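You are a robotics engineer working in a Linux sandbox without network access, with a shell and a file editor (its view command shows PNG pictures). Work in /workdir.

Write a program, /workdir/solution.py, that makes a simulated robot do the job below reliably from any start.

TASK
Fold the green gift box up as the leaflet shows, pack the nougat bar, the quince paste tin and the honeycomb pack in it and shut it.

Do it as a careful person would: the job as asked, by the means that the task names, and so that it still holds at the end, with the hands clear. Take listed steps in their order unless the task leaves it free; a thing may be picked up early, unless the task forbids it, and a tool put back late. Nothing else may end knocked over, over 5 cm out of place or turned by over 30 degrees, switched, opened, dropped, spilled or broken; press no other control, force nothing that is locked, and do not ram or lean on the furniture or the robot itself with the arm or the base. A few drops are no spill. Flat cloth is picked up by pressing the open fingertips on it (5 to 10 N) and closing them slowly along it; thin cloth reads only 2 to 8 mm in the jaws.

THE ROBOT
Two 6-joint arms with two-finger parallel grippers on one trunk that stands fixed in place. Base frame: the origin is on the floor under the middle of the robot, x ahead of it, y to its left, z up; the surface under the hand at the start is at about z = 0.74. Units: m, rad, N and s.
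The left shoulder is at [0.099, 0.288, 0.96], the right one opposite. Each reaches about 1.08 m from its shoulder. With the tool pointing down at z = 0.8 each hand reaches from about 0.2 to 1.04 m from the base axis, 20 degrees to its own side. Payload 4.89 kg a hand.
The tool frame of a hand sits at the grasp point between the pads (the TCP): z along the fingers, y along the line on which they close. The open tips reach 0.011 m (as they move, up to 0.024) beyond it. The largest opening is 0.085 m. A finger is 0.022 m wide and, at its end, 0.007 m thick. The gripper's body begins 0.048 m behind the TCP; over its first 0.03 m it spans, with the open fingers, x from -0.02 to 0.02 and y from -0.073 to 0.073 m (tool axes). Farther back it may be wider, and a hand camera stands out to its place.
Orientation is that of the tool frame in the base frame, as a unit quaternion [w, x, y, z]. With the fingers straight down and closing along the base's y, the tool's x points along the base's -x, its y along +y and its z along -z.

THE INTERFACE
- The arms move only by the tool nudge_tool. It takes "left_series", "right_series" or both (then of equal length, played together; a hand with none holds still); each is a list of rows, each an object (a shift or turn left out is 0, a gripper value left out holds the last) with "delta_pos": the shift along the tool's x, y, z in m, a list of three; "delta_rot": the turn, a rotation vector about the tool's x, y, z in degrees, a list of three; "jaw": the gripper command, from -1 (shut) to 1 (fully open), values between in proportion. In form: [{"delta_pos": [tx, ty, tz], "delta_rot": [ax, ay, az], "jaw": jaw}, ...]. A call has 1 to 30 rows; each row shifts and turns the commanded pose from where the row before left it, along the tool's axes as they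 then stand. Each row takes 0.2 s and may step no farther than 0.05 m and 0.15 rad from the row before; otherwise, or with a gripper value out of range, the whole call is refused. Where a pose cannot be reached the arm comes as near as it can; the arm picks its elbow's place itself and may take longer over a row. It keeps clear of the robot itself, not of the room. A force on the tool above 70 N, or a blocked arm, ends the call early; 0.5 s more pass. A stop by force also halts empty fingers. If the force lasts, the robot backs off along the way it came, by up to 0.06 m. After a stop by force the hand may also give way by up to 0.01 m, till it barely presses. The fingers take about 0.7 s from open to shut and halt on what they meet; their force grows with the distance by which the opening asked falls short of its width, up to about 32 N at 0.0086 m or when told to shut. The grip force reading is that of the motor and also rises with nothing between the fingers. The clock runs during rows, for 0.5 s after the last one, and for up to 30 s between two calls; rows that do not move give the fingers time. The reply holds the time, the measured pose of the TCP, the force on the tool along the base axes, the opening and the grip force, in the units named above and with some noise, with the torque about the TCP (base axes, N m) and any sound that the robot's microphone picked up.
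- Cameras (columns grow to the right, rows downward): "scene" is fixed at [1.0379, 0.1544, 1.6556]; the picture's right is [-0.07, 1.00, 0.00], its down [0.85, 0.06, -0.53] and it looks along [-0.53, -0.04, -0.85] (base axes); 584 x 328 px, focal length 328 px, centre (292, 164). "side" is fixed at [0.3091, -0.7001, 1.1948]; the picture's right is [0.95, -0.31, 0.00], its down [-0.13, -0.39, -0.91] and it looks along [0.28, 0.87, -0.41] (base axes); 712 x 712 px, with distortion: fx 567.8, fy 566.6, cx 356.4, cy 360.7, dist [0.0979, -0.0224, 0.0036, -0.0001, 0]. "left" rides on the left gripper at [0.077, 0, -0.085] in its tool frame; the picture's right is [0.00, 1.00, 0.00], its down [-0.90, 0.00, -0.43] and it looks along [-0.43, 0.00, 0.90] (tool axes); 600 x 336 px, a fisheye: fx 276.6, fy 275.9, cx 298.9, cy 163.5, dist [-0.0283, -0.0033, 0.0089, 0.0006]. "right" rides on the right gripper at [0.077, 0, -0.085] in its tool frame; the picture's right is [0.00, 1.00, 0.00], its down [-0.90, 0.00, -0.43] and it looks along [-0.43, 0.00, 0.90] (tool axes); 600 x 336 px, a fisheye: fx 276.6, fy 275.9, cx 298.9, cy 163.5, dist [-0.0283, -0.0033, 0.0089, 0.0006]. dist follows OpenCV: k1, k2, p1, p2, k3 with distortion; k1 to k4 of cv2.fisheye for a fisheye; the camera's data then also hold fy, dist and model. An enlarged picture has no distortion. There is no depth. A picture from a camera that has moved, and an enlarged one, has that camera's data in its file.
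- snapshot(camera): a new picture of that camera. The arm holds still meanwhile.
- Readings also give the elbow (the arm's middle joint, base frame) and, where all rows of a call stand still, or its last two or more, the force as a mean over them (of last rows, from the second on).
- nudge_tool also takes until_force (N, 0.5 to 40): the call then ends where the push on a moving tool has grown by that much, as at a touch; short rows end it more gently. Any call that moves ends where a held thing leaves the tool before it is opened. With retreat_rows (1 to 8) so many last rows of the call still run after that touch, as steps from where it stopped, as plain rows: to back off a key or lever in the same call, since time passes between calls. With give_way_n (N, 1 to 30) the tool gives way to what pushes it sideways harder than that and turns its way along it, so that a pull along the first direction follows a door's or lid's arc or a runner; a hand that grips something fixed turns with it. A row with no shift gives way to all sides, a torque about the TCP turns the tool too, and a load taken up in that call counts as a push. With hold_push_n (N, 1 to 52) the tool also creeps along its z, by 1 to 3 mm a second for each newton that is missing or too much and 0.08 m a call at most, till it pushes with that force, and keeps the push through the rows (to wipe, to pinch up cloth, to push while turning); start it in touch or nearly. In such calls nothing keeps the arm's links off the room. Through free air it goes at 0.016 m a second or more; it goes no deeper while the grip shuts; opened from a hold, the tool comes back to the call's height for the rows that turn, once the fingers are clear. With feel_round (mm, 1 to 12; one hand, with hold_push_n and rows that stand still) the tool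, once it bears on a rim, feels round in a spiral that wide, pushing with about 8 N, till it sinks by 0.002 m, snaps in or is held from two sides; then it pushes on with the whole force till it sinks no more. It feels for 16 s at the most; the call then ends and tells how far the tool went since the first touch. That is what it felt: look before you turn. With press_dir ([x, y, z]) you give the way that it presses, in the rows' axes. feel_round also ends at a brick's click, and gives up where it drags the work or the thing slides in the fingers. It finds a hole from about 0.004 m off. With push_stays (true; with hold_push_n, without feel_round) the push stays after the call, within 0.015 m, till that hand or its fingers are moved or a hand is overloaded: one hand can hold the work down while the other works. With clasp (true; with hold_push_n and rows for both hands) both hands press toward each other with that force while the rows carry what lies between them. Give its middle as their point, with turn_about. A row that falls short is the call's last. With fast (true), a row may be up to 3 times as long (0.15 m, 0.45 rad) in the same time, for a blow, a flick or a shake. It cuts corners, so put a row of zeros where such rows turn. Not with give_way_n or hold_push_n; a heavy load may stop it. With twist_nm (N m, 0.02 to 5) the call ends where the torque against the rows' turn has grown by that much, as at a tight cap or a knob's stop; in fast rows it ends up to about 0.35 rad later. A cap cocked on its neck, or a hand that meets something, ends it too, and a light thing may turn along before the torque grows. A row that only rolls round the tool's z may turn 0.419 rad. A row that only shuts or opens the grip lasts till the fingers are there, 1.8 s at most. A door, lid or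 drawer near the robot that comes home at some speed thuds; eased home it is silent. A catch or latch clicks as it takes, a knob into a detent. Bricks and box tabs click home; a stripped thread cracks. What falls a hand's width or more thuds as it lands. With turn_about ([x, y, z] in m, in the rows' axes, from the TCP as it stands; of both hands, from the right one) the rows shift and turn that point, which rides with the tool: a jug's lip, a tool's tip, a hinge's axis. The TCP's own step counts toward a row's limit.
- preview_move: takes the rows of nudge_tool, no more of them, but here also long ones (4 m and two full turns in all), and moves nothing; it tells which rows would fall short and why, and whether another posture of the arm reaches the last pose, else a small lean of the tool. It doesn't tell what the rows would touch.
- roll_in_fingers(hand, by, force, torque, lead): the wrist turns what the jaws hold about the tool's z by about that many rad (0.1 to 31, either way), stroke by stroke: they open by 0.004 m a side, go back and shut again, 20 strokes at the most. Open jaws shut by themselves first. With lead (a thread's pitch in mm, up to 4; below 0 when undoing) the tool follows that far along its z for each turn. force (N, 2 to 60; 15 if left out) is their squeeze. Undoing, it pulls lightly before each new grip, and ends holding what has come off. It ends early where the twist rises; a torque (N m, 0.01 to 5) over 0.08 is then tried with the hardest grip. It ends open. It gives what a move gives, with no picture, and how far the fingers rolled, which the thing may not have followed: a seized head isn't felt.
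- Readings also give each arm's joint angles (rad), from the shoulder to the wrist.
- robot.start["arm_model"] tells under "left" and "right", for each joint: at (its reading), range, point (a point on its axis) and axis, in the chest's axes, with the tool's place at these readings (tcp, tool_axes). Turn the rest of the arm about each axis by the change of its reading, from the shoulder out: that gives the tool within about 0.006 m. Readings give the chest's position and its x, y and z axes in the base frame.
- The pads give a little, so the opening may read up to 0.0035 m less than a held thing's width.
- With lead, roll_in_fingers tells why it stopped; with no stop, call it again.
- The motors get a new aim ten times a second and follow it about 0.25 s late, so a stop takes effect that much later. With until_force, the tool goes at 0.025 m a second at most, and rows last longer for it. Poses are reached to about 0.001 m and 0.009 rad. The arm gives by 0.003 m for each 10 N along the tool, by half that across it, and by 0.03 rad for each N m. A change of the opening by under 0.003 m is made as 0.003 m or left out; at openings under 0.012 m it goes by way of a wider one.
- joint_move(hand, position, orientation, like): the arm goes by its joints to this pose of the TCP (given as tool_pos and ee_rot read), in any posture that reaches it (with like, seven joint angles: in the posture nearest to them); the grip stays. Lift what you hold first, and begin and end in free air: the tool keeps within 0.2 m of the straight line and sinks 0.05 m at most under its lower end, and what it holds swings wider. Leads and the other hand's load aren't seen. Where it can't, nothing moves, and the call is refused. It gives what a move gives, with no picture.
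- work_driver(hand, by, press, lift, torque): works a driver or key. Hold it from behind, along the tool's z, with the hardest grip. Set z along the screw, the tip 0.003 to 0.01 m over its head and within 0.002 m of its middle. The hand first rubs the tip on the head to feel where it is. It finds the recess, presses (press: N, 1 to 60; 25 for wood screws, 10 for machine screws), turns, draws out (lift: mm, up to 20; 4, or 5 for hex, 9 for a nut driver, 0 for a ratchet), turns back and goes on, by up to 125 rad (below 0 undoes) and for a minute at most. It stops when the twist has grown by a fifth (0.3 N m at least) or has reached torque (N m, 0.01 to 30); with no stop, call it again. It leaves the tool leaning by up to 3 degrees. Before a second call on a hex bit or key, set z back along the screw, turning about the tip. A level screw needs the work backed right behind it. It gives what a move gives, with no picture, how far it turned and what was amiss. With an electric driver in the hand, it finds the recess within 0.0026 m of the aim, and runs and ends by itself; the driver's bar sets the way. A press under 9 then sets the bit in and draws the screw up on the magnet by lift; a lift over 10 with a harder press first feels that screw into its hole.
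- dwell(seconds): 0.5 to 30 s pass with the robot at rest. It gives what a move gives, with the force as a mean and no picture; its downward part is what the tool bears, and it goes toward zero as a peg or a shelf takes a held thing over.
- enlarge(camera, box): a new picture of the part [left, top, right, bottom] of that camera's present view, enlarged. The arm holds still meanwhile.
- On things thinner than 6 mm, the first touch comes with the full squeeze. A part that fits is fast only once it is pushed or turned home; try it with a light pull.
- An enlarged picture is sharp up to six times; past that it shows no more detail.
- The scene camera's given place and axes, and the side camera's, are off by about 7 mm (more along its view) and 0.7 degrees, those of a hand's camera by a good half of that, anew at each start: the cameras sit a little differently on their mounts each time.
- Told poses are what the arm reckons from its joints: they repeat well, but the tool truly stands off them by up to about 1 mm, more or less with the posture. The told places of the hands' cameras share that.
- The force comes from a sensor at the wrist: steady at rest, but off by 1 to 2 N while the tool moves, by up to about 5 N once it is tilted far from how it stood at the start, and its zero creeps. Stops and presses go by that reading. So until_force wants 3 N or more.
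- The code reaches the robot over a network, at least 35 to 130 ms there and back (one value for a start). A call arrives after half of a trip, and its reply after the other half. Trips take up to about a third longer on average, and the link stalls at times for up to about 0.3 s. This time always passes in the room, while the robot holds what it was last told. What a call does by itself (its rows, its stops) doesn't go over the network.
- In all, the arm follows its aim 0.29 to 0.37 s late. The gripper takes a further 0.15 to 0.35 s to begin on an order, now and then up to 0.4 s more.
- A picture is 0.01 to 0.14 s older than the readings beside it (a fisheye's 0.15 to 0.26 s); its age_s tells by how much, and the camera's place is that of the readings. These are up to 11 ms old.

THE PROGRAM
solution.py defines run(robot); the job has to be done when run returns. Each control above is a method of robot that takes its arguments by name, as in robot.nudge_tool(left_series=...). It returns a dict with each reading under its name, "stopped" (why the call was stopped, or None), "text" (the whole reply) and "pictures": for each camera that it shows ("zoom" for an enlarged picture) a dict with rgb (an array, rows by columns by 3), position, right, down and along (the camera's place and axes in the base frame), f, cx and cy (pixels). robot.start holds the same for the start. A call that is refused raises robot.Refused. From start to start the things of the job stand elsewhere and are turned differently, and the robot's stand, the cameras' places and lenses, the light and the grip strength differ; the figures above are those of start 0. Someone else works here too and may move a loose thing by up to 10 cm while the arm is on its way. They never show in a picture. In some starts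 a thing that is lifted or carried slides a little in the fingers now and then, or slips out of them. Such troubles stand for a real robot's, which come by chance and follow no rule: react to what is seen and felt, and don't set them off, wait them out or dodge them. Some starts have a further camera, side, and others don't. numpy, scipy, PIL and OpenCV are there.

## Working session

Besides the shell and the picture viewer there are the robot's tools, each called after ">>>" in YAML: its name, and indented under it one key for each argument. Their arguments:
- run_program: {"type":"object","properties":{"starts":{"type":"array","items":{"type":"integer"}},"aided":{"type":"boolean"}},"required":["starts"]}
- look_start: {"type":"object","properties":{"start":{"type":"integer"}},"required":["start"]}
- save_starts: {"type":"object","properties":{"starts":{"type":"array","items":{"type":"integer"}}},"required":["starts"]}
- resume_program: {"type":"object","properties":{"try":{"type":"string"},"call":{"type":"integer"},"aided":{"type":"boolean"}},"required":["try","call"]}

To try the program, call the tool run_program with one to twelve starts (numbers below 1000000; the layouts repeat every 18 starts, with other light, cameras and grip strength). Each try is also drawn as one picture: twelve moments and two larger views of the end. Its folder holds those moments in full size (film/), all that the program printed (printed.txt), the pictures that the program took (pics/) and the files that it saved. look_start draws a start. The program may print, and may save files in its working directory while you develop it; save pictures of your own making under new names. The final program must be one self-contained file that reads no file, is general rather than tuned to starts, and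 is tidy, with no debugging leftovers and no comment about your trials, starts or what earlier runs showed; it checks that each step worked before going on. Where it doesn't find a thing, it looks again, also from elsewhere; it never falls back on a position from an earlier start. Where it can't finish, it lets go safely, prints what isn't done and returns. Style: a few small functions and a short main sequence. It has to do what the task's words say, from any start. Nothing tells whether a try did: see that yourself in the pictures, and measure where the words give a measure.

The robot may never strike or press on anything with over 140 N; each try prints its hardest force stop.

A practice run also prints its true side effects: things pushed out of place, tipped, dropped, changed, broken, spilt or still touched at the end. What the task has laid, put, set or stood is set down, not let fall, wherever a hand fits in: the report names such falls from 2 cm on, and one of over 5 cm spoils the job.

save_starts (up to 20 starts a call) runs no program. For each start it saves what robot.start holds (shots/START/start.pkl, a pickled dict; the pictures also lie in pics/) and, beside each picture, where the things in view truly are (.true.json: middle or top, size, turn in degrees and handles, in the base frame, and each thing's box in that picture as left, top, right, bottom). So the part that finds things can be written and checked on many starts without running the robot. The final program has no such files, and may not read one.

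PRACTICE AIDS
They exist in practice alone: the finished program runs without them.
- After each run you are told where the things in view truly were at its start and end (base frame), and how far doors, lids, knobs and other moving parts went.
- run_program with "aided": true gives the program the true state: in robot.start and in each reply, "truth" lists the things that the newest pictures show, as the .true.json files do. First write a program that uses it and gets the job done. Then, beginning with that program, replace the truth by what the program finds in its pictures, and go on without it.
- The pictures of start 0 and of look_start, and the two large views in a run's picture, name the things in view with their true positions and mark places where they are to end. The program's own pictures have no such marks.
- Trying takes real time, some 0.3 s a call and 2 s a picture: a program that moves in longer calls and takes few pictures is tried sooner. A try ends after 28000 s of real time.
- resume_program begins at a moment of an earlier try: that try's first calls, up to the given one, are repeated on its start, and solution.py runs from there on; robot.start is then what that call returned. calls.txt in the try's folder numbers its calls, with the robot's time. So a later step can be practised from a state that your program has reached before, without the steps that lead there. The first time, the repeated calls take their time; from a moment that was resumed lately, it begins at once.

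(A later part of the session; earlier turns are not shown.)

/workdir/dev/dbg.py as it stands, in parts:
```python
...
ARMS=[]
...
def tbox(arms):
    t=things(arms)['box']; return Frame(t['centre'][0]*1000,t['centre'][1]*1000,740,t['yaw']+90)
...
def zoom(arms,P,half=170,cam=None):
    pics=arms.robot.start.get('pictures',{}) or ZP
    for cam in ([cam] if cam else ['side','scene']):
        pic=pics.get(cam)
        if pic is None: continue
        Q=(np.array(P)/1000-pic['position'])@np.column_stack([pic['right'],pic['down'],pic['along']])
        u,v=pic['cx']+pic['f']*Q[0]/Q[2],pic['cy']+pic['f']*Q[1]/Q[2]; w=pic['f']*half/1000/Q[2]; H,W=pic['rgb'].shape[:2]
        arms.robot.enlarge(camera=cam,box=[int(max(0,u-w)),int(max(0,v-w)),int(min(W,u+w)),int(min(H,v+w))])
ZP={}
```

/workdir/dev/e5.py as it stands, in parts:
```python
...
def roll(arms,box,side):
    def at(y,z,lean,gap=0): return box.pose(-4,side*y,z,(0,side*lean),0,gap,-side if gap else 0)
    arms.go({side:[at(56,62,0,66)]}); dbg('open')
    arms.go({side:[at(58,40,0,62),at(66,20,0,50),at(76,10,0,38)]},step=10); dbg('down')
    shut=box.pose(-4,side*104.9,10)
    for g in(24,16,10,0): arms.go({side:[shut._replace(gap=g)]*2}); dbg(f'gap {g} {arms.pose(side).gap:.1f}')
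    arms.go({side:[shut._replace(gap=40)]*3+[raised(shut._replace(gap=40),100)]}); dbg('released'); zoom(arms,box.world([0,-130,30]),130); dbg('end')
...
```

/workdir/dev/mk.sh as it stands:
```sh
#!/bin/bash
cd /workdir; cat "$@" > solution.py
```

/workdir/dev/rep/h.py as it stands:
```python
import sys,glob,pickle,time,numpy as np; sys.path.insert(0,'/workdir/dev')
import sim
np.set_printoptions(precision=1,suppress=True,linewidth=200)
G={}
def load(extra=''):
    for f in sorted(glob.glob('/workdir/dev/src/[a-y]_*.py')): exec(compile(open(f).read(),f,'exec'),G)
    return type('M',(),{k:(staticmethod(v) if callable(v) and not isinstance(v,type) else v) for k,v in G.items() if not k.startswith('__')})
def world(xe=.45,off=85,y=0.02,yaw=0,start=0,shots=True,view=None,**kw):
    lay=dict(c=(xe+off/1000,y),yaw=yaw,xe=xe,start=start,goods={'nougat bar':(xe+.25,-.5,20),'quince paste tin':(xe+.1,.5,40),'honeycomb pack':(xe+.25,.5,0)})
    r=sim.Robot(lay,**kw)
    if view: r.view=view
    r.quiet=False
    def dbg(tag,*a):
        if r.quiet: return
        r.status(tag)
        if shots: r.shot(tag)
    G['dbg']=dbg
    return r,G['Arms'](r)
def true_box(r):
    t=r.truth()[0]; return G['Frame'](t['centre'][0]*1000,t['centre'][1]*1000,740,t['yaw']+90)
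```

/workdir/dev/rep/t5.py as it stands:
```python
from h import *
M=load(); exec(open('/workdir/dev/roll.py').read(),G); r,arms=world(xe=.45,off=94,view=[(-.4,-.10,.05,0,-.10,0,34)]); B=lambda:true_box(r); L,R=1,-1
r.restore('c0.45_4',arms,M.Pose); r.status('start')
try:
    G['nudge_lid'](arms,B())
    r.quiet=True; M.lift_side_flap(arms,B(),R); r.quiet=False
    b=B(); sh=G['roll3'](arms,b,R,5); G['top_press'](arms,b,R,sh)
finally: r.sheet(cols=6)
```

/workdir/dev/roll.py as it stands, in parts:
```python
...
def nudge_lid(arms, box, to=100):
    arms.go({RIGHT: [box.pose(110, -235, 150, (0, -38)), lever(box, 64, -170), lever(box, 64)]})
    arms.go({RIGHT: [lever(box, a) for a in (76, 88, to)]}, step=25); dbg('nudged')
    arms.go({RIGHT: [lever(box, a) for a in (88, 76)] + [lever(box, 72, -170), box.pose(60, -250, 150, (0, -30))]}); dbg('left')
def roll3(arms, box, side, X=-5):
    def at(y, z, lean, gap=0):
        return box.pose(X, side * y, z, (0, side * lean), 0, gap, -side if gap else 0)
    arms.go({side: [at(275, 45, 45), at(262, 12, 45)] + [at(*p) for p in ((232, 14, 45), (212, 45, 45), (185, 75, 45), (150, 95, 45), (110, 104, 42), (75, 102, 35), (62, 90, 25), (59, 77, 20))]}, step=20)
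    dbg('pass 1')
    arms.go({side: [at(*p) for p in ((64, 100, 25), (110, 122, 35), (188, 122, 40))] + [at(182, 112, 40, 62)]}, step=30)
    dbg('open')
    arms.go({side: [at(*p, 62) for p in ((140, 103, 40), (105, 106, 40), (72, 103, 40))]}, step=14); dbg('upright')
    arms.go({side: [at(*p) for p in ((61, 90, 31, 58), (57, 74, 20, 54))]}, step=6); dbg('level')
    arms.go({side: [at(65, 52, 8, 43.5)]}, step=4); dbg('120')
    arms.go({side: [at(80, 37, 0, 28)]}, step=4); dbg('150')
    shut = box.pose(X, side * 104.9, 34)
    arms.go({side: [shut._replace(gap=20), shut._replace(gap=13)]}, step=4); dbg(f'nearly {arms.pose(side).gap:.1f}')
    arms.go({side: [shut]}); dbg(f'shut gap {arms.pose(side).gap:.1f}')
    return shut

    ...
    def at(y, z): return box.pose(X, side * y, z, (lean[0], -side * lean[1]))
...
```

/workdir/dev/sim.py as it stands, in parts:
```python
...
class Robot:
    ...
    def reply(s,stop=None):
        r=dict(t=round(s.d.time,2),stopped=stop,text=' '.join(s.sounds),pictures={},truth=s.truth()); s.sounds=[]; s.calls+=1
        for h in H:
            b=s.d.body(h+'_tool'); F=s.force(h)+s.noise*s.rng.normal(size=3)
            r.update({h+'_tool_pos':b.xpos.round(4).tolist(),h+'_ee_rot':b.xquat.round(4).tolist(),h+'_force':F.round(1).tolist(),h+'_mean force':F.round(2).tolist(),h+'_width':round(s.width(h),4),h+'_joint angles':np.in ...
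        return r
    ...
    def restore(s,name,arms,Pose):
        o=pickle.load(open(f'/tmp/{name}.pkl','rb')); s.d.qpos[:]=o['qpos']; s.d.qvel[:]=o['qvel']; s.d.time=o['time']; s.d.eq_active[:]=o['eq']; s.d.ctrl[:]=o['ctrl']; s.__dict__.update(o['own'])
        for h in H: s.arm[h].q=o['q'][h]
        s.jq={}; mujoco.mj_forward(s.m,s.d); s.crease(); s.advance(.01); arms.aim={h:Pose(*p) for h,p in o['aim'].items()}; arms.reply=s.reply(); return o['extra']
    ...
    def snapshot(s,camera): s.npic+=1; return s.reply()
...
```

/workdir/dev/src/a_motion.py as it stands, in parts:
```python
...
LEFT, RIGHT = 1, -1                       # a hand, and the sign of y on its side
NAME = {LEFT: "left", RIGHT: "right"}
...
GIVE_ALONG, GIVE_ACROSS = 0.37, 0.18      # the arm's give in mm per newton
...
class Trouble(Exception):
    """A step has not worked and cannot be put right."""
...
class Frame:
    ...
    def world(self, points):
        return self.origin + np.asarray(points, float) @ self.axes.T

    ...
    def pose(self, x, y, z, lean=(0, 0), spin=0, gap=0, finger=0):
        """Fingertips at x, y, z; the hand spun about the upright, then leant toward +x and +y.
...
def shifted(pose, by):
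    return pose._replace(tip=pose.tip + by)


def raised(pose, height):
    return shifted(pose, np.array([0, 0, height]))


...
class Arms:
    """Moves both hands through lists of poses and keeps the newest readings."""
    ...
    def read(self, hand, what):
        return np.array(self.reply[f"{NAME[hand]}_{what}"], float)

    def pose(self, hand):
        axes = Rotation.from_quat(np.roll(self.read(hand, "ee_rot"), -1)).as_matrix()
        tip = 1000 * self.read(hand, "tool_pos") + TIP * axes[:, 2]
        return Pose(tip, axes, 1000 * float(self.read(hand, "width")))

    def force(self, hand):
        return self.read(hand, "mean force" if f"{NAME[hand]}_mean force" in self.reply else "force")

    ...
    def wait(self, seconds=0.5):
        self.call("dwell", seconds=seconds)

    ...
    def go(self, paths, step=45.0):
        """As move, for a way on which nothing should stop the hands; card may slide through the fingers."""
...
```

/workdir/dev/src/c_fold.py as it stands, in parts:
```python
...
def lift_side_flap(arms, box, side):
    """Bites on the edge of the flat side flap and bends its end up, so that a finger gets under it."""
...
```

```bash
cd /workdir && cat >> dev/dbg.py <<'E'
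def resumed(robot, gaps=(0,0)):
    arms=Arms(robot); ARMS.append(arms)
    for h,g in zip((LEFT,RIGHT),gaps):
        p=arms.pose(h); F=arms.force(h); a=p.axes[:,2]
        if np.linalg.norm(F)>6: p=shifted(p,-(GIVE_ACROSS*F+(GIVE_ALONG-GIVE_ACROSS)*a*(a@F)))
        arms.aim[h]=p._replace(gap=g)
    return arms
def look(arms,P,half=150,cams=('side',)):
    for cam in cams:
        try:
            if cam not in ZP: ZP[cam]=arms.robot.snapshot(camera=cam)['pictures'][cam]
        except Exception as e: print('no',cam); continue
        zoom(arms,P,half,cam)
E
sed -i "s/    pics=arms.robot.start.get('pictures',{}) or ZP/    pics={**(arms.robot.start.get('pictures') or {}),**ZP}/" dev/dbg.py
cat > dev/e8.py <<'E'
dbg=real_dbg
def finish(arms,b,side,shut):
    for depth in (4, 9):
        arms.go({side: [raised(shut, -depth)]}, step=3); dbg(f'pressed {depth} gap {arms.pose(side).gap:.1f}')
    look(arms,b.world([0,side*80,40]),110)
    arms.go({side: [raised(shut._replace(gap=16), -9)]}); dbg('opened 16')
    arms.go({side: [raised(shut._replace(gap=16), -27)]},step=10); dbg('low')
    arms.go({side: [raised(shut, -27)]}); dbg(f'low shut gap {arms.pose(side).gap:.1f}')
    arms.go({side: [raised(shut._replace(gap=30), -27)]}); dbg('opened 30')
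    arms.go({side: [raised(shut._replace(gap=30), 70)]}); dbg('released')
    look(arms,b.world([0,side*80,40]),110)
def run(robot):
    arms=resumed(robot); B=lambda:tbox(arms); L,R=LEFT,RIGHT
    arms.wait(.5); dbg('start')
    nudge_lid(arms,B())
    lift_side_flap(arms,B(),R); b=B(); sh=roll3(arms,b,R); finish(arms,b,R,sh)
E
dev/mk.sh dev/src/a_motion.py dev/src/c_fold.py dev/dbg.py dev/roll.py dev/e8.py
```

```text
(no output)
```

>>> resume_program:
  try: "010_start11"
  call: 40
  aided: true

```text
start 11: the program ran to its end; ended at 191 s after 28 calls; force stops 0; side effects: gift box is still touched; picture: runs/011_start11/film.png
truly, at the start (base frame, m): green gift box middle [0.626, -0.046, 0.741], turned -93.0 degrees; nougat bar middle [0.827, -0.458, 0.749], turned 80.0 degrees; green gift box inside top [0.63, -0.046, 0.743], turned -93.0 degrees; quince paste tin middle [0.624, 0.261, 0.749], turned -112.0 degrees; honeycomb pack middle [0.767, 0.214, 0.749], turned -3.0 degrees; green gift box left inner wall middle [0.636, 0.166, 0.741], turned to 0.0 degrees (shut 90.0, open 0.0); green gift box left wall top middle [0.635, 0.131, 0.741], turned to 0.0 degrees (shut 90.0, open 0.0); green gift box left outer wall middle [0.633, 0.095, 0.741], turned to 0.0 degrees (shut 90.0, open 0.0); green gift box right inner wall middle [0.616, -0.258, 0.741], turned to 0.0 degrees (shut 90.0, open 0.0); green gift box left front ear middle [0.535, 0.093, 0.741], turned to -0.0 degrees (shut 90.0, open 0.0); green gift box right wall top middle [0.618, -0.223, 0.741], turned to 0.0 degrees (shut 90.0, open 0.0); green gift box left back ear middle [0.73, 0.084, 0.741], turned to 0.0 degrees (shut 90.0, open 0.0); green gift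 box right front ear middle [0.522, -0.176, 0.741], turned to -0.0 degrees (shut 90.0, open 0.0); green gift box right outer wall middle [0.619, -0.187, 0.741], turned to 0.0 degrees (shut 90.0, open 0.0); green gift box right back ear middle [0.717, -0.185, 0.741], turned to 0.0 degrees (shut 90.0, open 0.0); green gift box left lid wing middle [0.83, 0.066, 0.741], turned to 0.0 degrees (shut 90.0, open 0.0)
truly, at the end (base frame, m): green gift box middle [0.627, -0.048, 0.741], turned -91.0 degrees; nougat bar middle [0.827, -0.458, 0.749], turned 80.0 degrees; green gift box inside top [0.631, -0.048, 0.743], turned -91.0 degrees; quince paste tin middle [0.624, 0.261, 0.749], turned -112.0 degrees; honeycomb pack middle [0.767, 0.214, 0.749], turned -3.0 degrees; green gift box right inner wall middle [0.623, -0.198, 0.82], turned to 65.0 degrees (shut 90.0, open 0.0); green gift box front wall middle [0.558, -0.046, 0.774], turned to 86.5 degrees (shut 90.0, open 0.0); green gift box back wall middle [0.695, -0.05, 0.774], turned to 86.2 degrees (shut 90.0, open 0.0); green gift box right lid wing middle [0.698, -0.171, 0.873], turned to 0.0 degrees (shut 90.0, open 0.0); green gift box right wall top middle [0.623, -0.207, 0.787], turned to 3.6 degrees (shut 90.0, open 0.0); green gift box left front ear middle [0.591, 0.06, 0.774], turned to 86.6 degrees (shut 90.0, open 0.0); green gift box right front ear middle [0.585, -0.154, 0.774], turned to 86.1 degrees (shut 90.0, open 0.0); green gift box right back ear middle [0.663, -0.157, 0.775], turned to 84.8 degrees (shut 90.0, open 0.0); green gift box left back ear middle [0.668, 0.058, 0.775], turned to 85.6 degrees (shut 90.0, open 0.0); green gift box right outer wall middle [0.623, -0.181, 0.763], turned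 to 41.9 degrees (shut 90.0, open 0.0); green gift box left outer wall middle [0.63, 0.093, 0.741], turned to -0.0 degrees (shut 90.0, open 0.0)
truly, parts that move: green gift box left inner wall turns from 90 (shut) to 0 (open) degrees: 0 at the start, 0 to 0 on the way, 0 at the end; green gift box left wall top turns from 90 (shut) to 0 (open) degrees: 0 at the start, 0 to 0.6 on the way, 0.5 at the end; green gift box left outer wall turns from 90 (shut) to 0 (open) degrees: 0 at the start, 0 to 0.5 on the way, -0 at the end; green gift box right inner wall turns from 90 (shut) to 0 (open) degrees: 0 at the start, 0 to 109.6 on the way, 65 at the end; green gift box left front ear turns from 90 (shut) to 0 (open) degrees: -0 at the start, -50.7 to 152 on the way, 86.6 at the end; green gift box right wall top turns from 90 (shut) to 0 (open) degrees: 0 at the start, 0 to 14.9 on the way, 3.6 at the end; green gift box left back ear turns from 90 (shut) to 0 (open) degrees: 0 at the start, -38.1 to 150.2 on the way, 85.6 at the end; green gift box right front ear turns from 90 (shut) to 0 (open) degrees: -0 at the start, -50.7 to 153.1 on the way, 86.1 at the end
 -2.0 0 L [-2.4  4.5 19.2] R [0.7 4.8 8.5]
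[158s] nearly 46.8 | BW=84 FW=85 LBE=86 LFE=87 RBE=85 RFE=83 RIW=105 ROW=52 RWT=13 | [0.626, -0.049, 0.741] -2.0 0 L [-2.3  4.7 19.2] R [0.1 1.6 5.9]
[164s] shut gap 46.8 | BW=84 FW=85 LBE=86 LFE=87 RBE=85 RFE=83 RIW=105 ROW=52 RWT=12 | [0.626, -0.049, 0.741] -2.0 0 L [-2.5  4.4 19.2] R [0.1 1.2 5.7]
[165s] pressed 4 gap 47.2 | BW=85 FW=85 LBE=86 LFE=87 RBE=83 RFE=83 RIW=106 ROW=51 RWT=12 | [0.626, -0.049, 0.741] -2.0 0 L [-2.7  4.4 19.5] R [ 1.7 -0.4  6.1]
[167s] SLID | BW=85 FW=85 LBE=86 LFE=87 RBE=84 RFE=84 RIW=106 ROW=49 RWT=12 | [0.626, -0.049, 0.741] -2.0 0 L [-0.9  0.   2.5] R [-1.1 -1.1  4.4]
[168s] pressed 9 gap 55.2 | BW=85 FW=85 LBE=86 LFE=87 RBE=83 RFE=83 RIW=106 ROW=48 RWT=12 | [0.626, -0.049, 0.741] -2.0 0 L [ 0.4 -0.7  1.9] R [-1.6 -2.   5.9]
[175s] opened 16 | BW=85 FW=85 LBE=86 LFE=87 RBE=87 RFE=86 RIW=106 ROW=50 RWT=12 | [0.626, -0.049, 0.741] -2.0 0 L [ 0.1 -0.5  2. ] R [-1.8 -2.4  5.9]
[176s] low | BW=86 FW=86 LBE=86 LFE=87 RBE=82 RFE=82 RIW=109 ROW=41 RWT=12 | [0.627, -0.048, 0.742] -1.0 0 L [ 0.  -0.9  1.9] R [-2.1 -0.8 18.8]
[182s] low shut gap 72.0 | BW=86 FW=86 LBE=86 LFE=87 RBE=82 RFE=82 RIW=109 ROW=40 RWT=12 | [0.627, -0.048, 0.741] -1.0 0 L [-0.1 -0.   1.8] R [-2.1 -2.4 18.2]
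[189s] OFF right[ 1.3 -1.3  9.1]t: 188.8
left_tool_pos: [0.6181, -0.0224, 0.7682]
left_ee_rot: [0.067, 0.018, 0.995, -0.071]
left_force: [-0.6, -0.1, 2.0]
left_mean force: [-0.56, -0.02, 2.02]
left_torque: [0.1, -0.02, -0.01]
left_width: 0.0
left_gripper_force: 18.6
left_joint angles: [0.456, 0.74, 0.0, 1.651, 2.571, 1.499, 0.426] | BW=86 FW=86 LBE=86 LFE=87 RBE=86 RFE=86 RIW=110 ROW=42 RWT=12 | [0.627, -0.048, 0.741] -1.0 0 L [-0.6 -0.   2. ] R [-0.7 -2.   5.1]
[189s] opened 30 | BW=86 FW=86 LBE=86 LFE=87 RBE=86 RFE=86 RIW=110 ROW=42 RWT=12 | [0.627, -0.048, 0.741] -1.0 0 L [-0.6 -0.   2. ] R [-0.7 -2.   5.1]
[191s] OFF right[ -1.1   0.9 -11. ]t: 190.6
left_tool_pos: [0.6181, -0.0224, 0.7681]
left_ee_rot: [0.067, 0.018, 0.995, -0.071]
left_force: [-0.3, 0.1, 2.1]
left_torque: [0.09, -0.04, 0.0]
left_width: 0.0
left_gripper_force: 18.2
left_joint angles: [0.456, 0.74, 0.0, 1.651, 2.571, 1.499, 0.426]
left_elbow: [0.3139, 0.2879, 1.2741]
ri | BW=86 FW=86 LBE=86 LFE=87 RBE=85 RFE=86 RIW=65 ROW=42 RWT=4 | [0.627, -0.048, 0.741] -1.0 0 L [-0.3  0.1  2.1] R [-0.3  0.1 -0.7]
[191s] released | BW=86 FW=86 LBE=86 LFE=87 RBE=85 RFE=86 RIW=65 ROW=42 RWT=4 | [0.627, -0.048, 0.741] -1.0 0 L [-0.3  0.1  2.1] R [-0.3  0.1 -0.7]
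```

```bash
cd /workdir; grep '^\[' runs/011_start11/printed.txt | cut -c1-220; cat runs/011_start11/calls.txt | tail -30; ls runs/011_start11/pics runs/011_start11/film
```

```text
[114s] start | BW=76 FW=83 LBE=86 LFE=87 RBE=85 RFE=88 | [0.625, -0.052, 0.741] -2.0 0 L [-3.6  2.  19.2] R [-1.7  0.5 -0.6]
[118s] nudged | BW=92 FW=83 LBE=86 LFE=87 lid=11 RBE=85 RFE=88 | [0.626, -0.052, 0.741] -2.0 0 L [-3.4  2.2 19. ] R [ 0.2  0.3 -0.2]
[122s] left | BW=86 FW=83 LBE=86 LFE=87 lid=1 RBE=85 RFE=88 | [0.626, -0.052, 0.741] -2.0 0 L [-3.5  1.7 19.2] R [-0.6  0.2 -0.6]
[127s] bite | BW=86 FW=83 LBE=86 LFE=87 lid=1 RBE=85 RFE=88 | [0.626, -0.051, 0.741] -2.0 0 L [-3.7  3.8 19.4] R [ -0.4 -10.3   2. ]
[130s] lifted | BW=86 FW=83 LBE=86 LFE=87 lid=1 RBE=85 RFE=88 RIW=48 RWT=13 | [0.626, -0.051, 0.741] -2.0 0 L [-3.   3.8 18.8] R [-2.6 -5.6  6.1]
[138s] pass 1 | BW=85 FW=83 LBE=86 LFE=87 lid=1 RBE=89 RFE=89 RIW=78 ROW=85 RWT=15 | [0.626, -0.049, 0.741] -2.0 0 L [-3.1  5.1 19.1] R [-0.9 -0.2  2.2]
[141s] open | BW=85 FW=83 LBE=86 LFE=87 lid=1 RFE=88 RIW=37 ROW=41 RWT=3 | [0.626, -0.049, 0.741] -2.0 0 L [-3.   5.5 19.4] R [-1.9  0.  -0.2]
[145s] upright | BW=84 FW=83 LBE=86 LFE=87 RBE=87 RFE=88 RIW=50 ROW=74 RWT=8 | [0.626, -0.049, 0.741] -2.0 0 L [-2.6  5.4 19. ] R [-2.3 -3.8  9.9]
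[148s] level | BW=84 FW=83 LBE=86 LFE=87 RBE=87 RFE=88 RIW=72 ROW=74 RWT=12 | [0.626, -0.049, 0.741] -2.0 0 L [-3.   5.3 19.9] R [-1.  -0.9  5.8]
[149s] 120 | BW=84 FW=83 LBE=86 LFE=87 RBE=86 RFE=88 RIW=93 ROW=66 RWT=14 | [0.626, -0.049, 0.741] -2.0 0 L [-2.7  4.7 19. ] R [-0.8 -0.2  4.1]
[152s] 150 | BW=84 FW=84 LBE=86 LFE=87 RBE=85 RFE=84 RIW=102 ROW=60 RWT=13 | [0.626, -0.049, 0.741] -2.0 0 L [-2.4  4.5 19.2] R [0.7 4.8 8.5]
[158s] nearly 46.8 | BW=84 FW=85 LBE=86 LFE=87 RBE=85 RFE=83 RIW=105 ROW=52 RWT=13 | [0.626, -0.049, 0.741] -2.0 0 L [-2.3  4.7 19.2] R [0.1 1.6 5.9]
[164s] shut gap 46.8 | BW=84 FW=85 LBE=86 LFE=87 RBE=85 RFE=83 RIW=105 ROW=52 RWT=12 | [0.626, -0.049, 0.741] -2.0 0 L [-2.5  4.4 19.2] R [0.1 1.2 5.7]
[165s] pressed 4 gap 47.2 | BW=85 FW=85 LBE=86 LFE=87 RBE=83 RFE=83 RIW=106 ROW=51 RWT=12 | [0.626, -0.049, 0.741] -2.0 0 L [-2.7  4.4 19.5] R [ 1.7 -0.4  6.1]
[167s] SLID | BW=85 FW=85 LBE=86 LFE=87 RBE=84 RFE=84 RIW=106 ROW=49 RWT=12 | [0.626, -0.049, 0.741] -2.0 0 L [-0.9  0.   2.5] R [-1.1 -1.1  4.4]
[168s] pressed 9 gap 55.2 | BW=85 FW=85 LBE=86 LFE=87 RBE=83 RFE=83 RIW=106 ROW=48 RWT=12 | [0.626, -0.049, 0.741] -2.0 0 L [ 0.4 -0.7  1.9] R [-1.6 -2.   5.9]
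[175s] opened 16 | BW=85 FW=85 LBE=86 LFE=87 RBE=87 RFE=86 RIW=106 ROW=50 RWT=12 | [0.626, -0.049, 0.741] -2.0 0 L [ 0.1 -0.5  2. ] R [-1.8 -2.4  5.9]
[176s] low | BW=86 FW=86 LBE=86 LFE=87 RBE=82 RFE=82 RIW=109 ROW=41 RWT=12 | [0.627, -0.048, 0.742] -1.0 0 L [ 0.  -0.9  1.9] R [-2.1 -0.8 18.8]
[182s] low shut gap 72.0 | BW=86 FW=86 LBE=86 LFE=87 RBE=82 RFE=82 RIW=109 ROW=40 RWT=12 | [0.627, -0.048, 0.741] -1.0 0 L [-0.1 -0.   1.8] R [-2.1 -2.4 18.2]
[189s] OFF right[ 1.3 -1.3  9.1]t: 188.8
[189s] opened 30 | BW=86 FW=86 LBE=86 LFE=87 RBE=86 RFE=86 RIW=110 ROW=42 RWT=12 | [0.627, -0.048, 0.741] -1.0 0 L [-0.6 -0.   2. ] R [-0.7 -2.   5.1]
[191s] OFF right[ -1.1   0.9 -11. ]t: 190.6
[191s] released | BW=86 FW=86 LBE=86 LFE=87 RBE=85 RFE=86 RIW=65 ROW=42 RWT=4 | [0.627, -0.048, 0.741] -1.0 0 L [-0.3  0.1  2.1] R [-0.3  0.1 -0.7]
39 110.0 s dwell
40 112.5 s nudge_tool
41 113.7 s dwell
42 116.2 s nudge_tool
43 118.2 s nudge_tool
44 121.8 s nudge_tool
45 125.4 s nudge_tool
46 127.1 s nudge_tool
47 129.5 s nudge_tool
48 130.4 s nudge_tool
49 137.2 s nudge_tool
50 138.3 s nudge_tool
51 141.3 s nudge_tool
52 144.9 s nudge_tool
53 147.6 s nudge_tool
54 149.3 s nudge_tool
55 151.5 s nudge_tool
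56 157.8 s nudge_tool
57 163.6 s nudge_tool
58 164.8 s nudge_tool
59 166.6 s nudge_tool
60 168.4 s nudge_tool
61 168.5 s snapshot
62 168.7 s enlarge
63 175.0 s nudge_tool
64 176.1 s nudge_tool
65 181.9 s nudge_tool
66 188.8 s nudge_tool
67 190.6 s nudge_tool
68 190.7 s enlarge
runs/011_start11/film:
00_0s.png
01_15s.png
02_38s.png
03_50s.png
04_62s.png
05_81s.png
06_94s.png
07_113s.png
08_129s.png
09_145s.png
10_176s.png
11_191s.png

runs/011_start11/pics:
085_side.json
085_side.png
086_zoom.json
086_zoom.png
094_zoom.json
094_zoom.png
```

View /workdir/runs/011_start11/film.png

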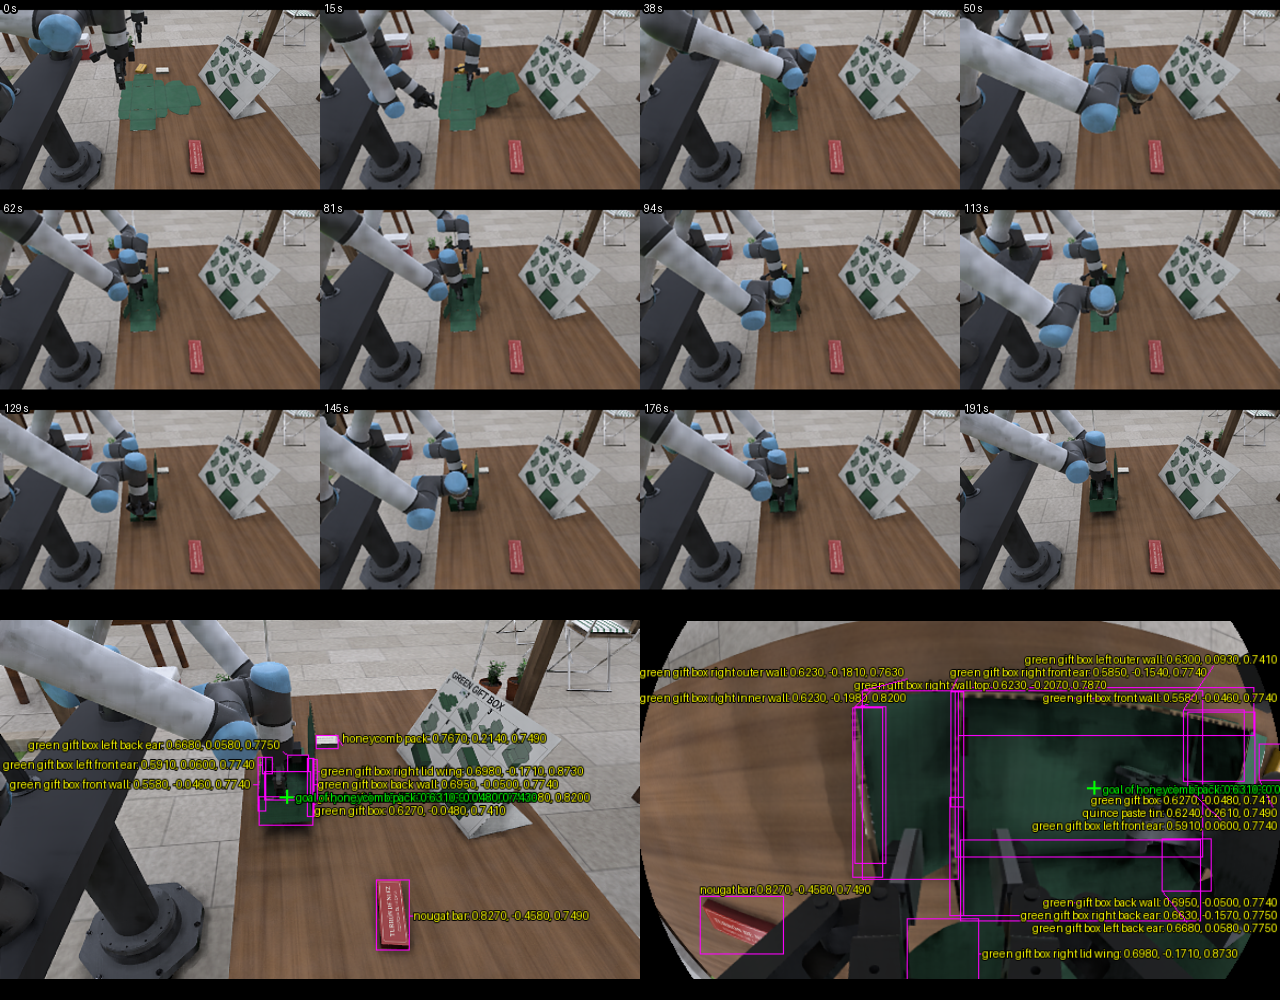

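```bash
cd /workdir && python3 - <<'E'
s=open('dev/roll.py').read()
a=s.index("    arms.go({side: [at(*p) for p in ((64, 100, 25)"); b=s.index("    arms.go({side: [at(*p) for p in ((61, 90, 31, 58)")
s=s[:a]+'''    arms.go({side: [at(*p) for p in ((66, 96, 28), (120, 112, 40), (175, 105, 46), (222, 80, 46))] + [at(212, 72, 46, 62)]}, step=30)
    dbg('open')
    arms.go({side: [at(*p, 62) for p in ((180, 80, 46), (155, 93, 45), (130, 101, 43), (102, 104, 41), (72, 101, 40))]}, step=14); dbg('upright')
    need(arms, side, 'outer wall', 78)
'''+s[b:]
s=s.replace("dbg('150')","dbg('150'); need(arms, side, 'inner wall', 118)")
s+='''
def need(arms, side, part, least):
    T={t['name']:t for t in arms.reply['truth']}; a=T.get(f'green gift box {NAME[side]} {part}',{}).get('now',999)
    if a<least: raise Trouble(f'{part} {a}')
'''
open('dev/roll.py','w').write(s)
s=open('dev/rep/t5.py').read()
s=s.replace("sh=G['roll3'](arms,b,R,5); G['top_press'](arms,b,R,sh)","sh=G['roll3'](arms,b,R)")
s=s.replace("r.restore('c0.45_4',arms,M.Pose);","r.restore('c0.45_4',arms,M.Pose); r.lag=int(sys.argv[2]);").replace("G['nudge_lid'](arms,B())","G['nudge_lid'](arms,B()); r.back=float(sys.argv[1])")
open('dev/rep/t5.py','w').write(s)
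E
cd dev/rep; python3 t5.py 0.8 70 | tail -22 | grep -v near; python3 t5.py 1.2 15 | tail -22| grep -v near
```

```text
     touch: L_pad~box 25.4, R_pad~TF 1.2
[119s] pass 1 | FW=80 BW=83 LFE=84 LBE=83 RFE=92 RBE=93 ROW=91 RWT=11 RIW=78 | box [0.5385, 0.0198, 0.7414] -0.9 0.0
     touch: L_pad~box 25.5, R_pad~table 9.6, R_pad~RIW 15.4, R_bracket~RIW 15.7
[121s] open | FW=80 BW=82 LFE=84 LBE=83 RFE=90 RBE=88 ROW=39 RWT=1 RIW=32 | box [0.5385, 0.0195, 0.7415] -0.9 0.0
     touch: L_pad~box 25.4, R_pad~RIW 3.0
[124s] upright | FW=80 BW=82 LFE=84 LBE=83 RFE=90 RBE=90 ROW=90 RWT=5 RIW=48 | box [0.5384, 0.0192, 0.7415] -0.9 0.0
     touch: L_pad~box 27.3, R_pad~RIW 1.7
[125s] level | FW=80 BW=82 LFE=84 LBE=83 RFE=90 RBE=90 ROW=90 RWT=10 RIW=80 | box [0.5386, 0.0192, 0.7414] -1.0 0.0
     touch: L_pad~box 25.5, R_pad~RIW 3.0
[127s] 120 | FW=80 BW=82 LFE=84 LBE=83 RFE=90 RBE=89 ROW=87 RWT=10 RIW=110 | box [0.5386, 0.0192, 0.7414] -1.0 0.0
     touch: L_pad~box 25.4, R_pad~RIW 3.1, R_pad~ROW 2.1
[128s] 150 | FW=81 BW=82 LFE=84 LBE=83 RFE=90 RBE=90 ROW=90 RWT=10 RIW=135 | box [0.5385, 0.019, 0.7415] -1.1 0.0
     touch: L_pad~box 25.5, R_pad~ROW 3.8, R_pad~RIW 4.9
     touch: L_pad~box 25.6, R_pad~RIW 11.4, R_pad~ROW 4.7
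[132s] shut gap 8.8 | FW=82 BW=83 LFE=83 LBE=83 RFE=90 RBE=90 ROW=90 RWT=54 RIW=126 | box [0.5385, 0.0182, 0.7415] -1.1 0.0
     touch: L_pad~box 26.0, R_pad~ROW 32.1, R_pad~RIW 32.6
[104s] left | FW=81 BW=85 LFE=85 LBE=84 RFE=87 RBE=86 | box [0.5384, 0.0165, 0.7415] -1.1 0.0
     touch: L_pad~box 25.4, R_pad~TF 1.2
[119s] pass 1 | FW=80 BW=82 LFE=84 LBE=83 RFE=91 RBE=91 ROW=90 RWT=11 RIW=78 | box [0.5385, 0.0188, 0.7414] -1.0 0.0
     touch: L_pad~box 26.4, R_pad~table 9.5, R_pad~RIW 15.7, R_bracket~RIW 17.4
[121s] open | FW=80 BW=81 LFE=84 LBE=83 RFE=88 RBE=85 ROW=54 RWT=1 RIW=44 | box [0.5385, 0.0186, 0.7415] -1.0 0.0
     touch: L_pad~box 25.3, R_pad~RIW 3.1
[124s] upright | FW=80 BW=81 LFE=83 LBE=83 RFE=89 RBE=89 ROW=88 RWT=4 RIW=54 | box [0.5388, 0.0184, 0.7415] -1.1 0.0
     touch: L_pad~box 25.4, R_pad~RIW 1.6
[125s] level | FW=80 BW=81 LFE=83 LBE=83 RFE=90 RBE=90 ROW=90 RWT=10 RIW=80 | box [0.5387, 0.0184, 0.7414] -1.1 0.0
     touch: L_pad~box 28.7, R_pad~RIW 3.1, R_pad~ROW 1.7
[127s] 120 | FW=80 BW=81 LFE=83 LBE=83 RFE=90 RBE=90 ROW=90 RWT=10 RIW=110 | box [0.5387, 0.0184, 0.7415] -1.1 0.0
     touch: L_pad~box 25.9, R_pad~RIW 3.3, R_pad~ROW 4.1
[128s] 150 | FW=80 BW=81 LFE=83 LBE=83 RFE=90 RBE=90 ROW=90 RWT=11 RIW=136 | box [0.5386, 0.0183, 0.7414] -1.1 0.0
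     touch: L_pad~box 25.4, R_pad~ROW 5.9, R_pad~RIW 5.7
     touch: L_pad~box 25.6, R_pad~ROW 8.0, R_pad~RIW 11.7
[130s] shut gap 8.9 | FW=82 BW=81 LFE=83 LBE=83 RFE=90 RBE=90 ROW=90 RWT=54 RIW=126 | box [0.5386, 0.018, 0.7415] -1.1 0.0
     touch: L_pad~box 26.0, R_pad~ROW 33.8, R_pad~RIW 31.9
```

```bash
cd /workdir && dev/mk.sh dev/src/a_motion.py dev/src/c_fold.py dev/dbg.py dev/roll.py dev/e8.py
```

```text
(no output)
```

>>> resume_program:
  try: "010_start11"
  call: 40
  aided: true

```text
start 11: the program ran to its end; ended at 164 s after 27 calls; force stops 0; side effects: gift box is still touched; picture: runs/012_start11/film.png
truly, at the start (base frame, m): green gift box middle [0.626, -0.046, 0.741], turned -93.0 degrees; nougat bar middle [0.827, -0.458, 0.749], turned 80.0 degrees; green gift box inside top [0.63, -0.046, 0.743], turned -93.0 degrees; quince paste tin middle [0.624, 0.261, 0.749], turned -112.0 degrees; honeycomb pack middle [0.767, 0.214, 0.749], turned -3.0 degrees; green gift box left inner wall middle [0.636, 0.166, 0.741], turned to 0.0 degrees (shut 90.0, open 0.0); green gift box left wall top middle [0.635, 0.131, 0.741], turned to 0.0 degrees (shut 90.0, open 0.0); green gift box left outer wall middle [0.633, 0.095, 0.741], turned to 0.0 degrees (shut 90.0, open 0.0); green gift box right inner wall middle [0.616, -0.258, 0.741], turned to 0.0 degrees (shut 90.0, open 0.0); green gift box left front ear middle [0.535, 0.093, 0.741], turned to -0.0 degrees (shut 90.0, open 0.0); green gift box right wall top middle [0.618, -0.223, 0.741], turned to 0.0 degrees (shut 90.0, open 0.0); green gift box left back ear middle [0.73, 0.084, 0.741], turned to 0.0 degrees (shut 90.0, open 0.0); green gift box right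 front ear middle [0.522, -0.176, 0.741], turned to -0.0 degrees (shut 90.0, open 0.0); green gift box right outer wall middle [0.619, -0.187, 0.741], turned to 0.0 degrees (shut 90.0, open 0.0); green gift box right back ear middle [0.717, -0.185, 0.741], turned to 0.0 degrees (shut 90.0, open 0.0); green gift box left lid wing middle [0.83, 0.066, 0.741], turned to 0.0 degrees (shut 90.0, open 0.0)
truly, at the end (base frame, m): green gift box middle [0.627, -0.054, 0.741], turned -92.0 degrees; nougat bar middle [0.827, -0.458, 0.749], turned 80.0 degrees; green gift box inside top [0.631, -0.054, 0.743], turned -92.0 degrees; quince paste tin middle [0.624, 0.261, 0.749], turned -112.0 degrees; honeycomb pack middle [0.767, 0.214, 0.749], turned -3.0 degrees; green gift box right inner wall middle [0.623, -0.174, 0.812], turned to 73.5 degrees (shut 90.0, open 0.0); green gift box front wall middle [0.557, -0.052, 0.774], turned to 84.5 degrees (shut 90.0, open 0.0); green gift box left front ear middle [0.59, 0.054, 0.775], turned to 86.5 degrees (shut 90.0, open 0.0); green gift box right wall top middle [0.622, -0.203, 0.796], turned to 31.2 degrees (shut 90.0, open 0.0); green gift box back wall middle [0.696, -0.056, 0.774], turned to 84.7 degrees (shut 90.0, open 0.0); green gift box right lid wing middle [0.7, -0.178, 0.872], turned to 0.0 degrees (shut 90.0, open 0.0); green gift box left back ear middle [0.669, 0.052, 0.775], turned to 85.5 degrees (shut 90.0, open 0.0); green gift box right front ear middle [0.584, -0.159, 0.775], turned to 87.5 degrees (shut 90.0, open 0.0); green gift box right back ear middle [0.663, -0.163, 0.775], turned to 84.8 degrees (shut 90.0, open 0.0); green gift box right outer wall middle [0.622, -0.182, 0.767], turned to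 51.7 degrees (shut 90.0, open 0.0); green gift box left outer wall middle [0.631, 0.087, 0.742], turned to 0.7 degrees (shut 90.0, open 0.0)
truly, parts that move: green gift box left inner wall turns from 90 (shut) to 0 (open) degrees: 0 at the start, 0 to 0 on the way, 0 at the end; green gift box left wall top turns from 90 (shut) to 0 (open) degrees: 0 at the start, 0 to 0.5 on the way, 0.5 at the end; green gift box left outer wall turns from 90 (shut) to 0 (open) degrees: 0 at the start, 0 to 0.7 on the way, 0.7 at the end; green gift box right inner wall turns from 90 (shut) to 0 (open) degrees: 0 at the start, 0 to 135.6 on the way, 73.5 at the end; green gift box left front ear turns from 90 (shut) to 0 (open) degrees: -0 at the start, -0 to 86.7 on the way, 86.5 at the end; green gift box right wall top turns from 90 (shut) to 0 (open) degrees: 0 at the start, 0 to 59.1 on the way, 31.2 at the end; green gift box left back ear turns from 90 (shut) to 0 (open) degrees: 0 at the start, 0 to 85.7 on the way, 85.5 at the end; green gift box right front ear turns from 90 (shut) to 0 (open) degrees: -0 at the start, -0 to 90 on the way, 87.5 at the end
WT=4 | [0.626, -0.048, 0.741] -2.0 0 L [-2.6  5.8 19.3] R [-2.2  0.1  0. ]
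[144s] upright | BW=84 FW=83 LBE=86 LFE=87 RBE=90 RFE=89 RIW=48 ROW=89 RWT=6 | [0.626, -0.049, 0.741] -2.0 0 L [-2.4  5.2 18.9] R [-2.1 -1.1  0.5]
[146s] level | BW=84 FW=83 LBE=86 LFE=87 RBE=90 RFE=90 RIW=78 ROW=90 RWT=13 | [0.626, -0.049, 0.741] -2.0 0 L [-2.2  5.2 19.1] R [-0.1  0.1  1.7]
[148s] 120 | BW=84 FW=83 LBE=86 LFE=87 RBE=89 RFE=89 RIW=109 ROW=88 RWT=13 | [0.626, -0.049, 0.741] -2.0 0 L [-2.6  5.4 19.6] R [-0.7 -0.2  2.3]
[149s] 150 | BW=84 FW=84 LBE=86 LFE=87 RBE=90 RFE=90 RIW=136 ROW=90 RWT=13 | [0.626, -0.049, 0.741] -2.0 0 L [-2.1  4.8 18.9] R [1.1 3.5 2.8]
[151s] nearly 18.0 | BW=84 FW=84 LBE=86 LFE=87 RBE=90 RFE=90 RIW=130 ROW=90 RWT=33 | [0.627, -0.053, 0.741] -2.0 0 L [-1.5 -3.4 18. ] R [ 1.1 10.2  0.6]
[152s] shut gap 11.6 | BW=85 FW=84 LBE=86 LFE=87 RBE=90 RFE=90 RIW=125 ROW=90 RWT=50 | [0.627, -0.053, 0.741] -2.0 0 L [-1.6 -3.4 17.8] R [-0.1  5.2  0.6]
[154s] pressed 4 gap 9.2 | BW=85 FW=84 LBE=86 LFE=87 RBE=90 RFE=90 RIW=122 ROW=90 RWT=58 | [0.627, -0.053, 0.741] -2.0 0 L [-1.2 -2.7 17.8] R [-3.9 -4.2  3.9]
[155s] pressed 9 gap 9.2 | BW=85 FW=84 LBE=86 LFE=87 RBE=90 RFE=90 RIW=120 ROW=90 RWT=59 | [0.627, -0.053, 0.741] -2.0 0 L [-0.5 -3.  17.1] R [-8.1 -5.2 16.5]
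[158s] OFF right[-0.4 -1.4  7.6]t: 157.6
left_tool_pos: [0.6183, -0.0251, 0.7676]
left_ee_rot: [0.069, 0.018, 0.995, -0.075]
left_force: [-1.4, -2.9, 17.8]
left_mean force: [-1.41, -2.77, 17.93]
left_torque: [-0.05, 0.05, 0.03]
left_width: 0.0
left_gripper_force: 13.1
left_joint angles: [0.457, 0.744, 0.0, 1.649, 2.581, 1.494, 0.4 | BW=85 FW=84 LBE=86 LFE=87 RBE=90 RFE=90 RIW=119 ROW=90 RWT=53 | [0.627, -0.053, 0.741] -2.0 0 L [-1.4 -2.8 17.9] R [0.9 1.9 0.1]
[158s] opened 16 | BW=85 FW=84 LBE=86 LFE=87 RBE=90 RFE=90 RIW=119 ROW=90 RWT=53 | [0.627, -0.053, 0.741] -2.0 0 L [-1.4 -2.8 17.9] R [0.9 1.9 0.1]
[159s] low | BW=85 FW=84 LBE=86 LFE=87 RBE=90 RFE=90 RIW=122 ROW=90 RWT=50 | [0.627, -0.053, 0.741] -2.0 0 L [-0.9 -3.1 17.1] R [-2.2  1.3  9.4]
[160s] low shut gap 11.6 | BW=85 FW=84 LBE=86 LFE=87 RBE=90 RFE=90 RIW=123 ROW=90 RWT=54 | [0.627, -0.053, 0.741] -2.0 0 L [-0.8 -2.8 17.4] R [-3.9 -2.4 11.2]
[163s] opened 30 | BW=85 FW=84 LBE=86 LFE=87 RBE=90 RFE=90 RIW=119 ROW=90 RWT=50 | [0.627, -0.053, 0.741] -2.0 0 L [-1.4 -2.7 17.9] R [0.4 1.4 0.5]
[164s] released | BW=85 FW=84 LBE=86 LFE=86 LOW=1 RBE=85 RFE=88 RIW=74 ROW=52 RWT=31 | [0.627, -0.054, 0.741] -2.0 0 L [-2.7  1.1 18.5] R [-0.7  0.5 -0.9]
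```

```bash
cd /workdir; grep '^\[' $(ls -d runs/* | tail -1)/printed.txt | cut -c1-200 | head -14
```

```text
[114s] start | BW=76 FW=83 LBE=86 LFE=87 RBE=85 RFE=88 | [0.625, -0.052, 0.741] -2.0 0 L [-3.6  2.  19.2] R [-1.7  0.5 -0.6]
[118s] nudged | BW=92 FW=83 LBE=86 LFE=87 lid=11 RBE=85 RFE=88 | [0.626, -0.052, 0.741] -2.0 0 L [-2.9  2.  18.8] R [ 0.4 -0.7 -0.7]
[121s] left | BW=86 FW=83 LBE=86 LFE=87 lid=1 RBE=85 RFE=88 | [0.626, -0.052, 0.741] -2.0 0 L [-3.3  2.1 19.5] R [-0.6  0.2 -0.3]
[126s] bite | BW=86 FW=83 LBE=86 LFE=87 lid=1 RBE=85 RFE=88 | [0.626, -0.052, 0.741] -2.0 0 L [-3.4  3.1 18.7] R [ -0.8 -11.9   1.8]
[129s] lifted | BW=86 FW=83 LBE=86 LFE=87 lid=1 RBE=85 RFE=88 RIW=48 RWT=13 | [0.626, -0.051, 0.741] -2.0 0 L [-2.8  4.1 19. ] R [-0.6 -5.2  5.2]
[138s] pass 1 | BW=85 FW=83 LBE=86 LFE=87 lid=1 RBE=89 RFE=89 RIW=79 ROW=86 RWT=15 | [0.626, -0.048, 0.741] -2.0 0 L [-2.3  5.1 19.4] R [-0.6  0.1  1.5]
[141s] open | BW=85 FW=83 LBE=86 LFE=87 lid=1 RBE=85 RFE=88 RIW=38 ROW=41 RWT=4 | [0.626, -0.048, 0.741] -2.0 0 L [-2.6  5.8 19.3] R [-2.2  0.1  0. ]
[144s] upright | BW=84 FW=83 LBE=86 LFE=87 RBE=90 RFE=89 RIW=48 ROW=89 RWT=6 | [0.626, -0.049, 0.741] -2.0 0 L [-2.4  5.2 18.9] R [-2.1 -1.1  0.5]
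[146s] level | BW=84 FW=83 LBE=86 LFE=87 RBE=90 RFE=90 RIW=78 ROW=90 RWT=13 | [0.626, -0.049, 0.741] -2.0 0 L [-2.2  5.2 19.1] R [-0.1  0.1  1.7]
[148s] 120 | BW=84 FW=83 LBE=86 LFE=87 RBE=89 RFE=89 RIW=109 ROW=88 RWT=13 | [0.626, -0.049, 0.741] -2.0 0 L [-2.6  5.4 19.6] R [-0.7 -0.2  2.3]
[149s] 150 | BW=84 FW=84 LBE=86 LFE=87 RBE=90 RFE=90 RIW=136 ROW=90 RWT=13 | [0.626, -0.049, 0.741] -2.0 0 L [-2.1  4.8 18.9] R [1.1 3.5 2.8]
[151s] nearly 18.0 | BW=84 FW=84 LBE=86 LFE=87 RBE=90 RFE=90 RIW=130 ROW=90 RWT=33 | [0.627, -0.053, 0.741] -2.0 0 L [-1.5 -3.4 18. ] R [ 1.1 10.2  0.6]
[152s] shut gap 11.6 | BW=85 FW=84 LBE=86 LFE=87 RBE=90 RFE=90 RIW=125 ROW=90 RWT=50 | [0.627, -0.053, 0.741] -2.0 0 L [-1.6 -3.4 17.8] R [-0.1  5.2  0.6]
[154s] pressed 4 gap 9.2 | BW=85 FW=84 LBE=86 LFE=87 RBE=90 RFE=90 RIW=122 ROW=90 RWT=58 | [0.627, -0.053, 0.741] -2.0 0 L [-1.2 -2.7 17.8] R [-3.9 -4.2  3.9]
```

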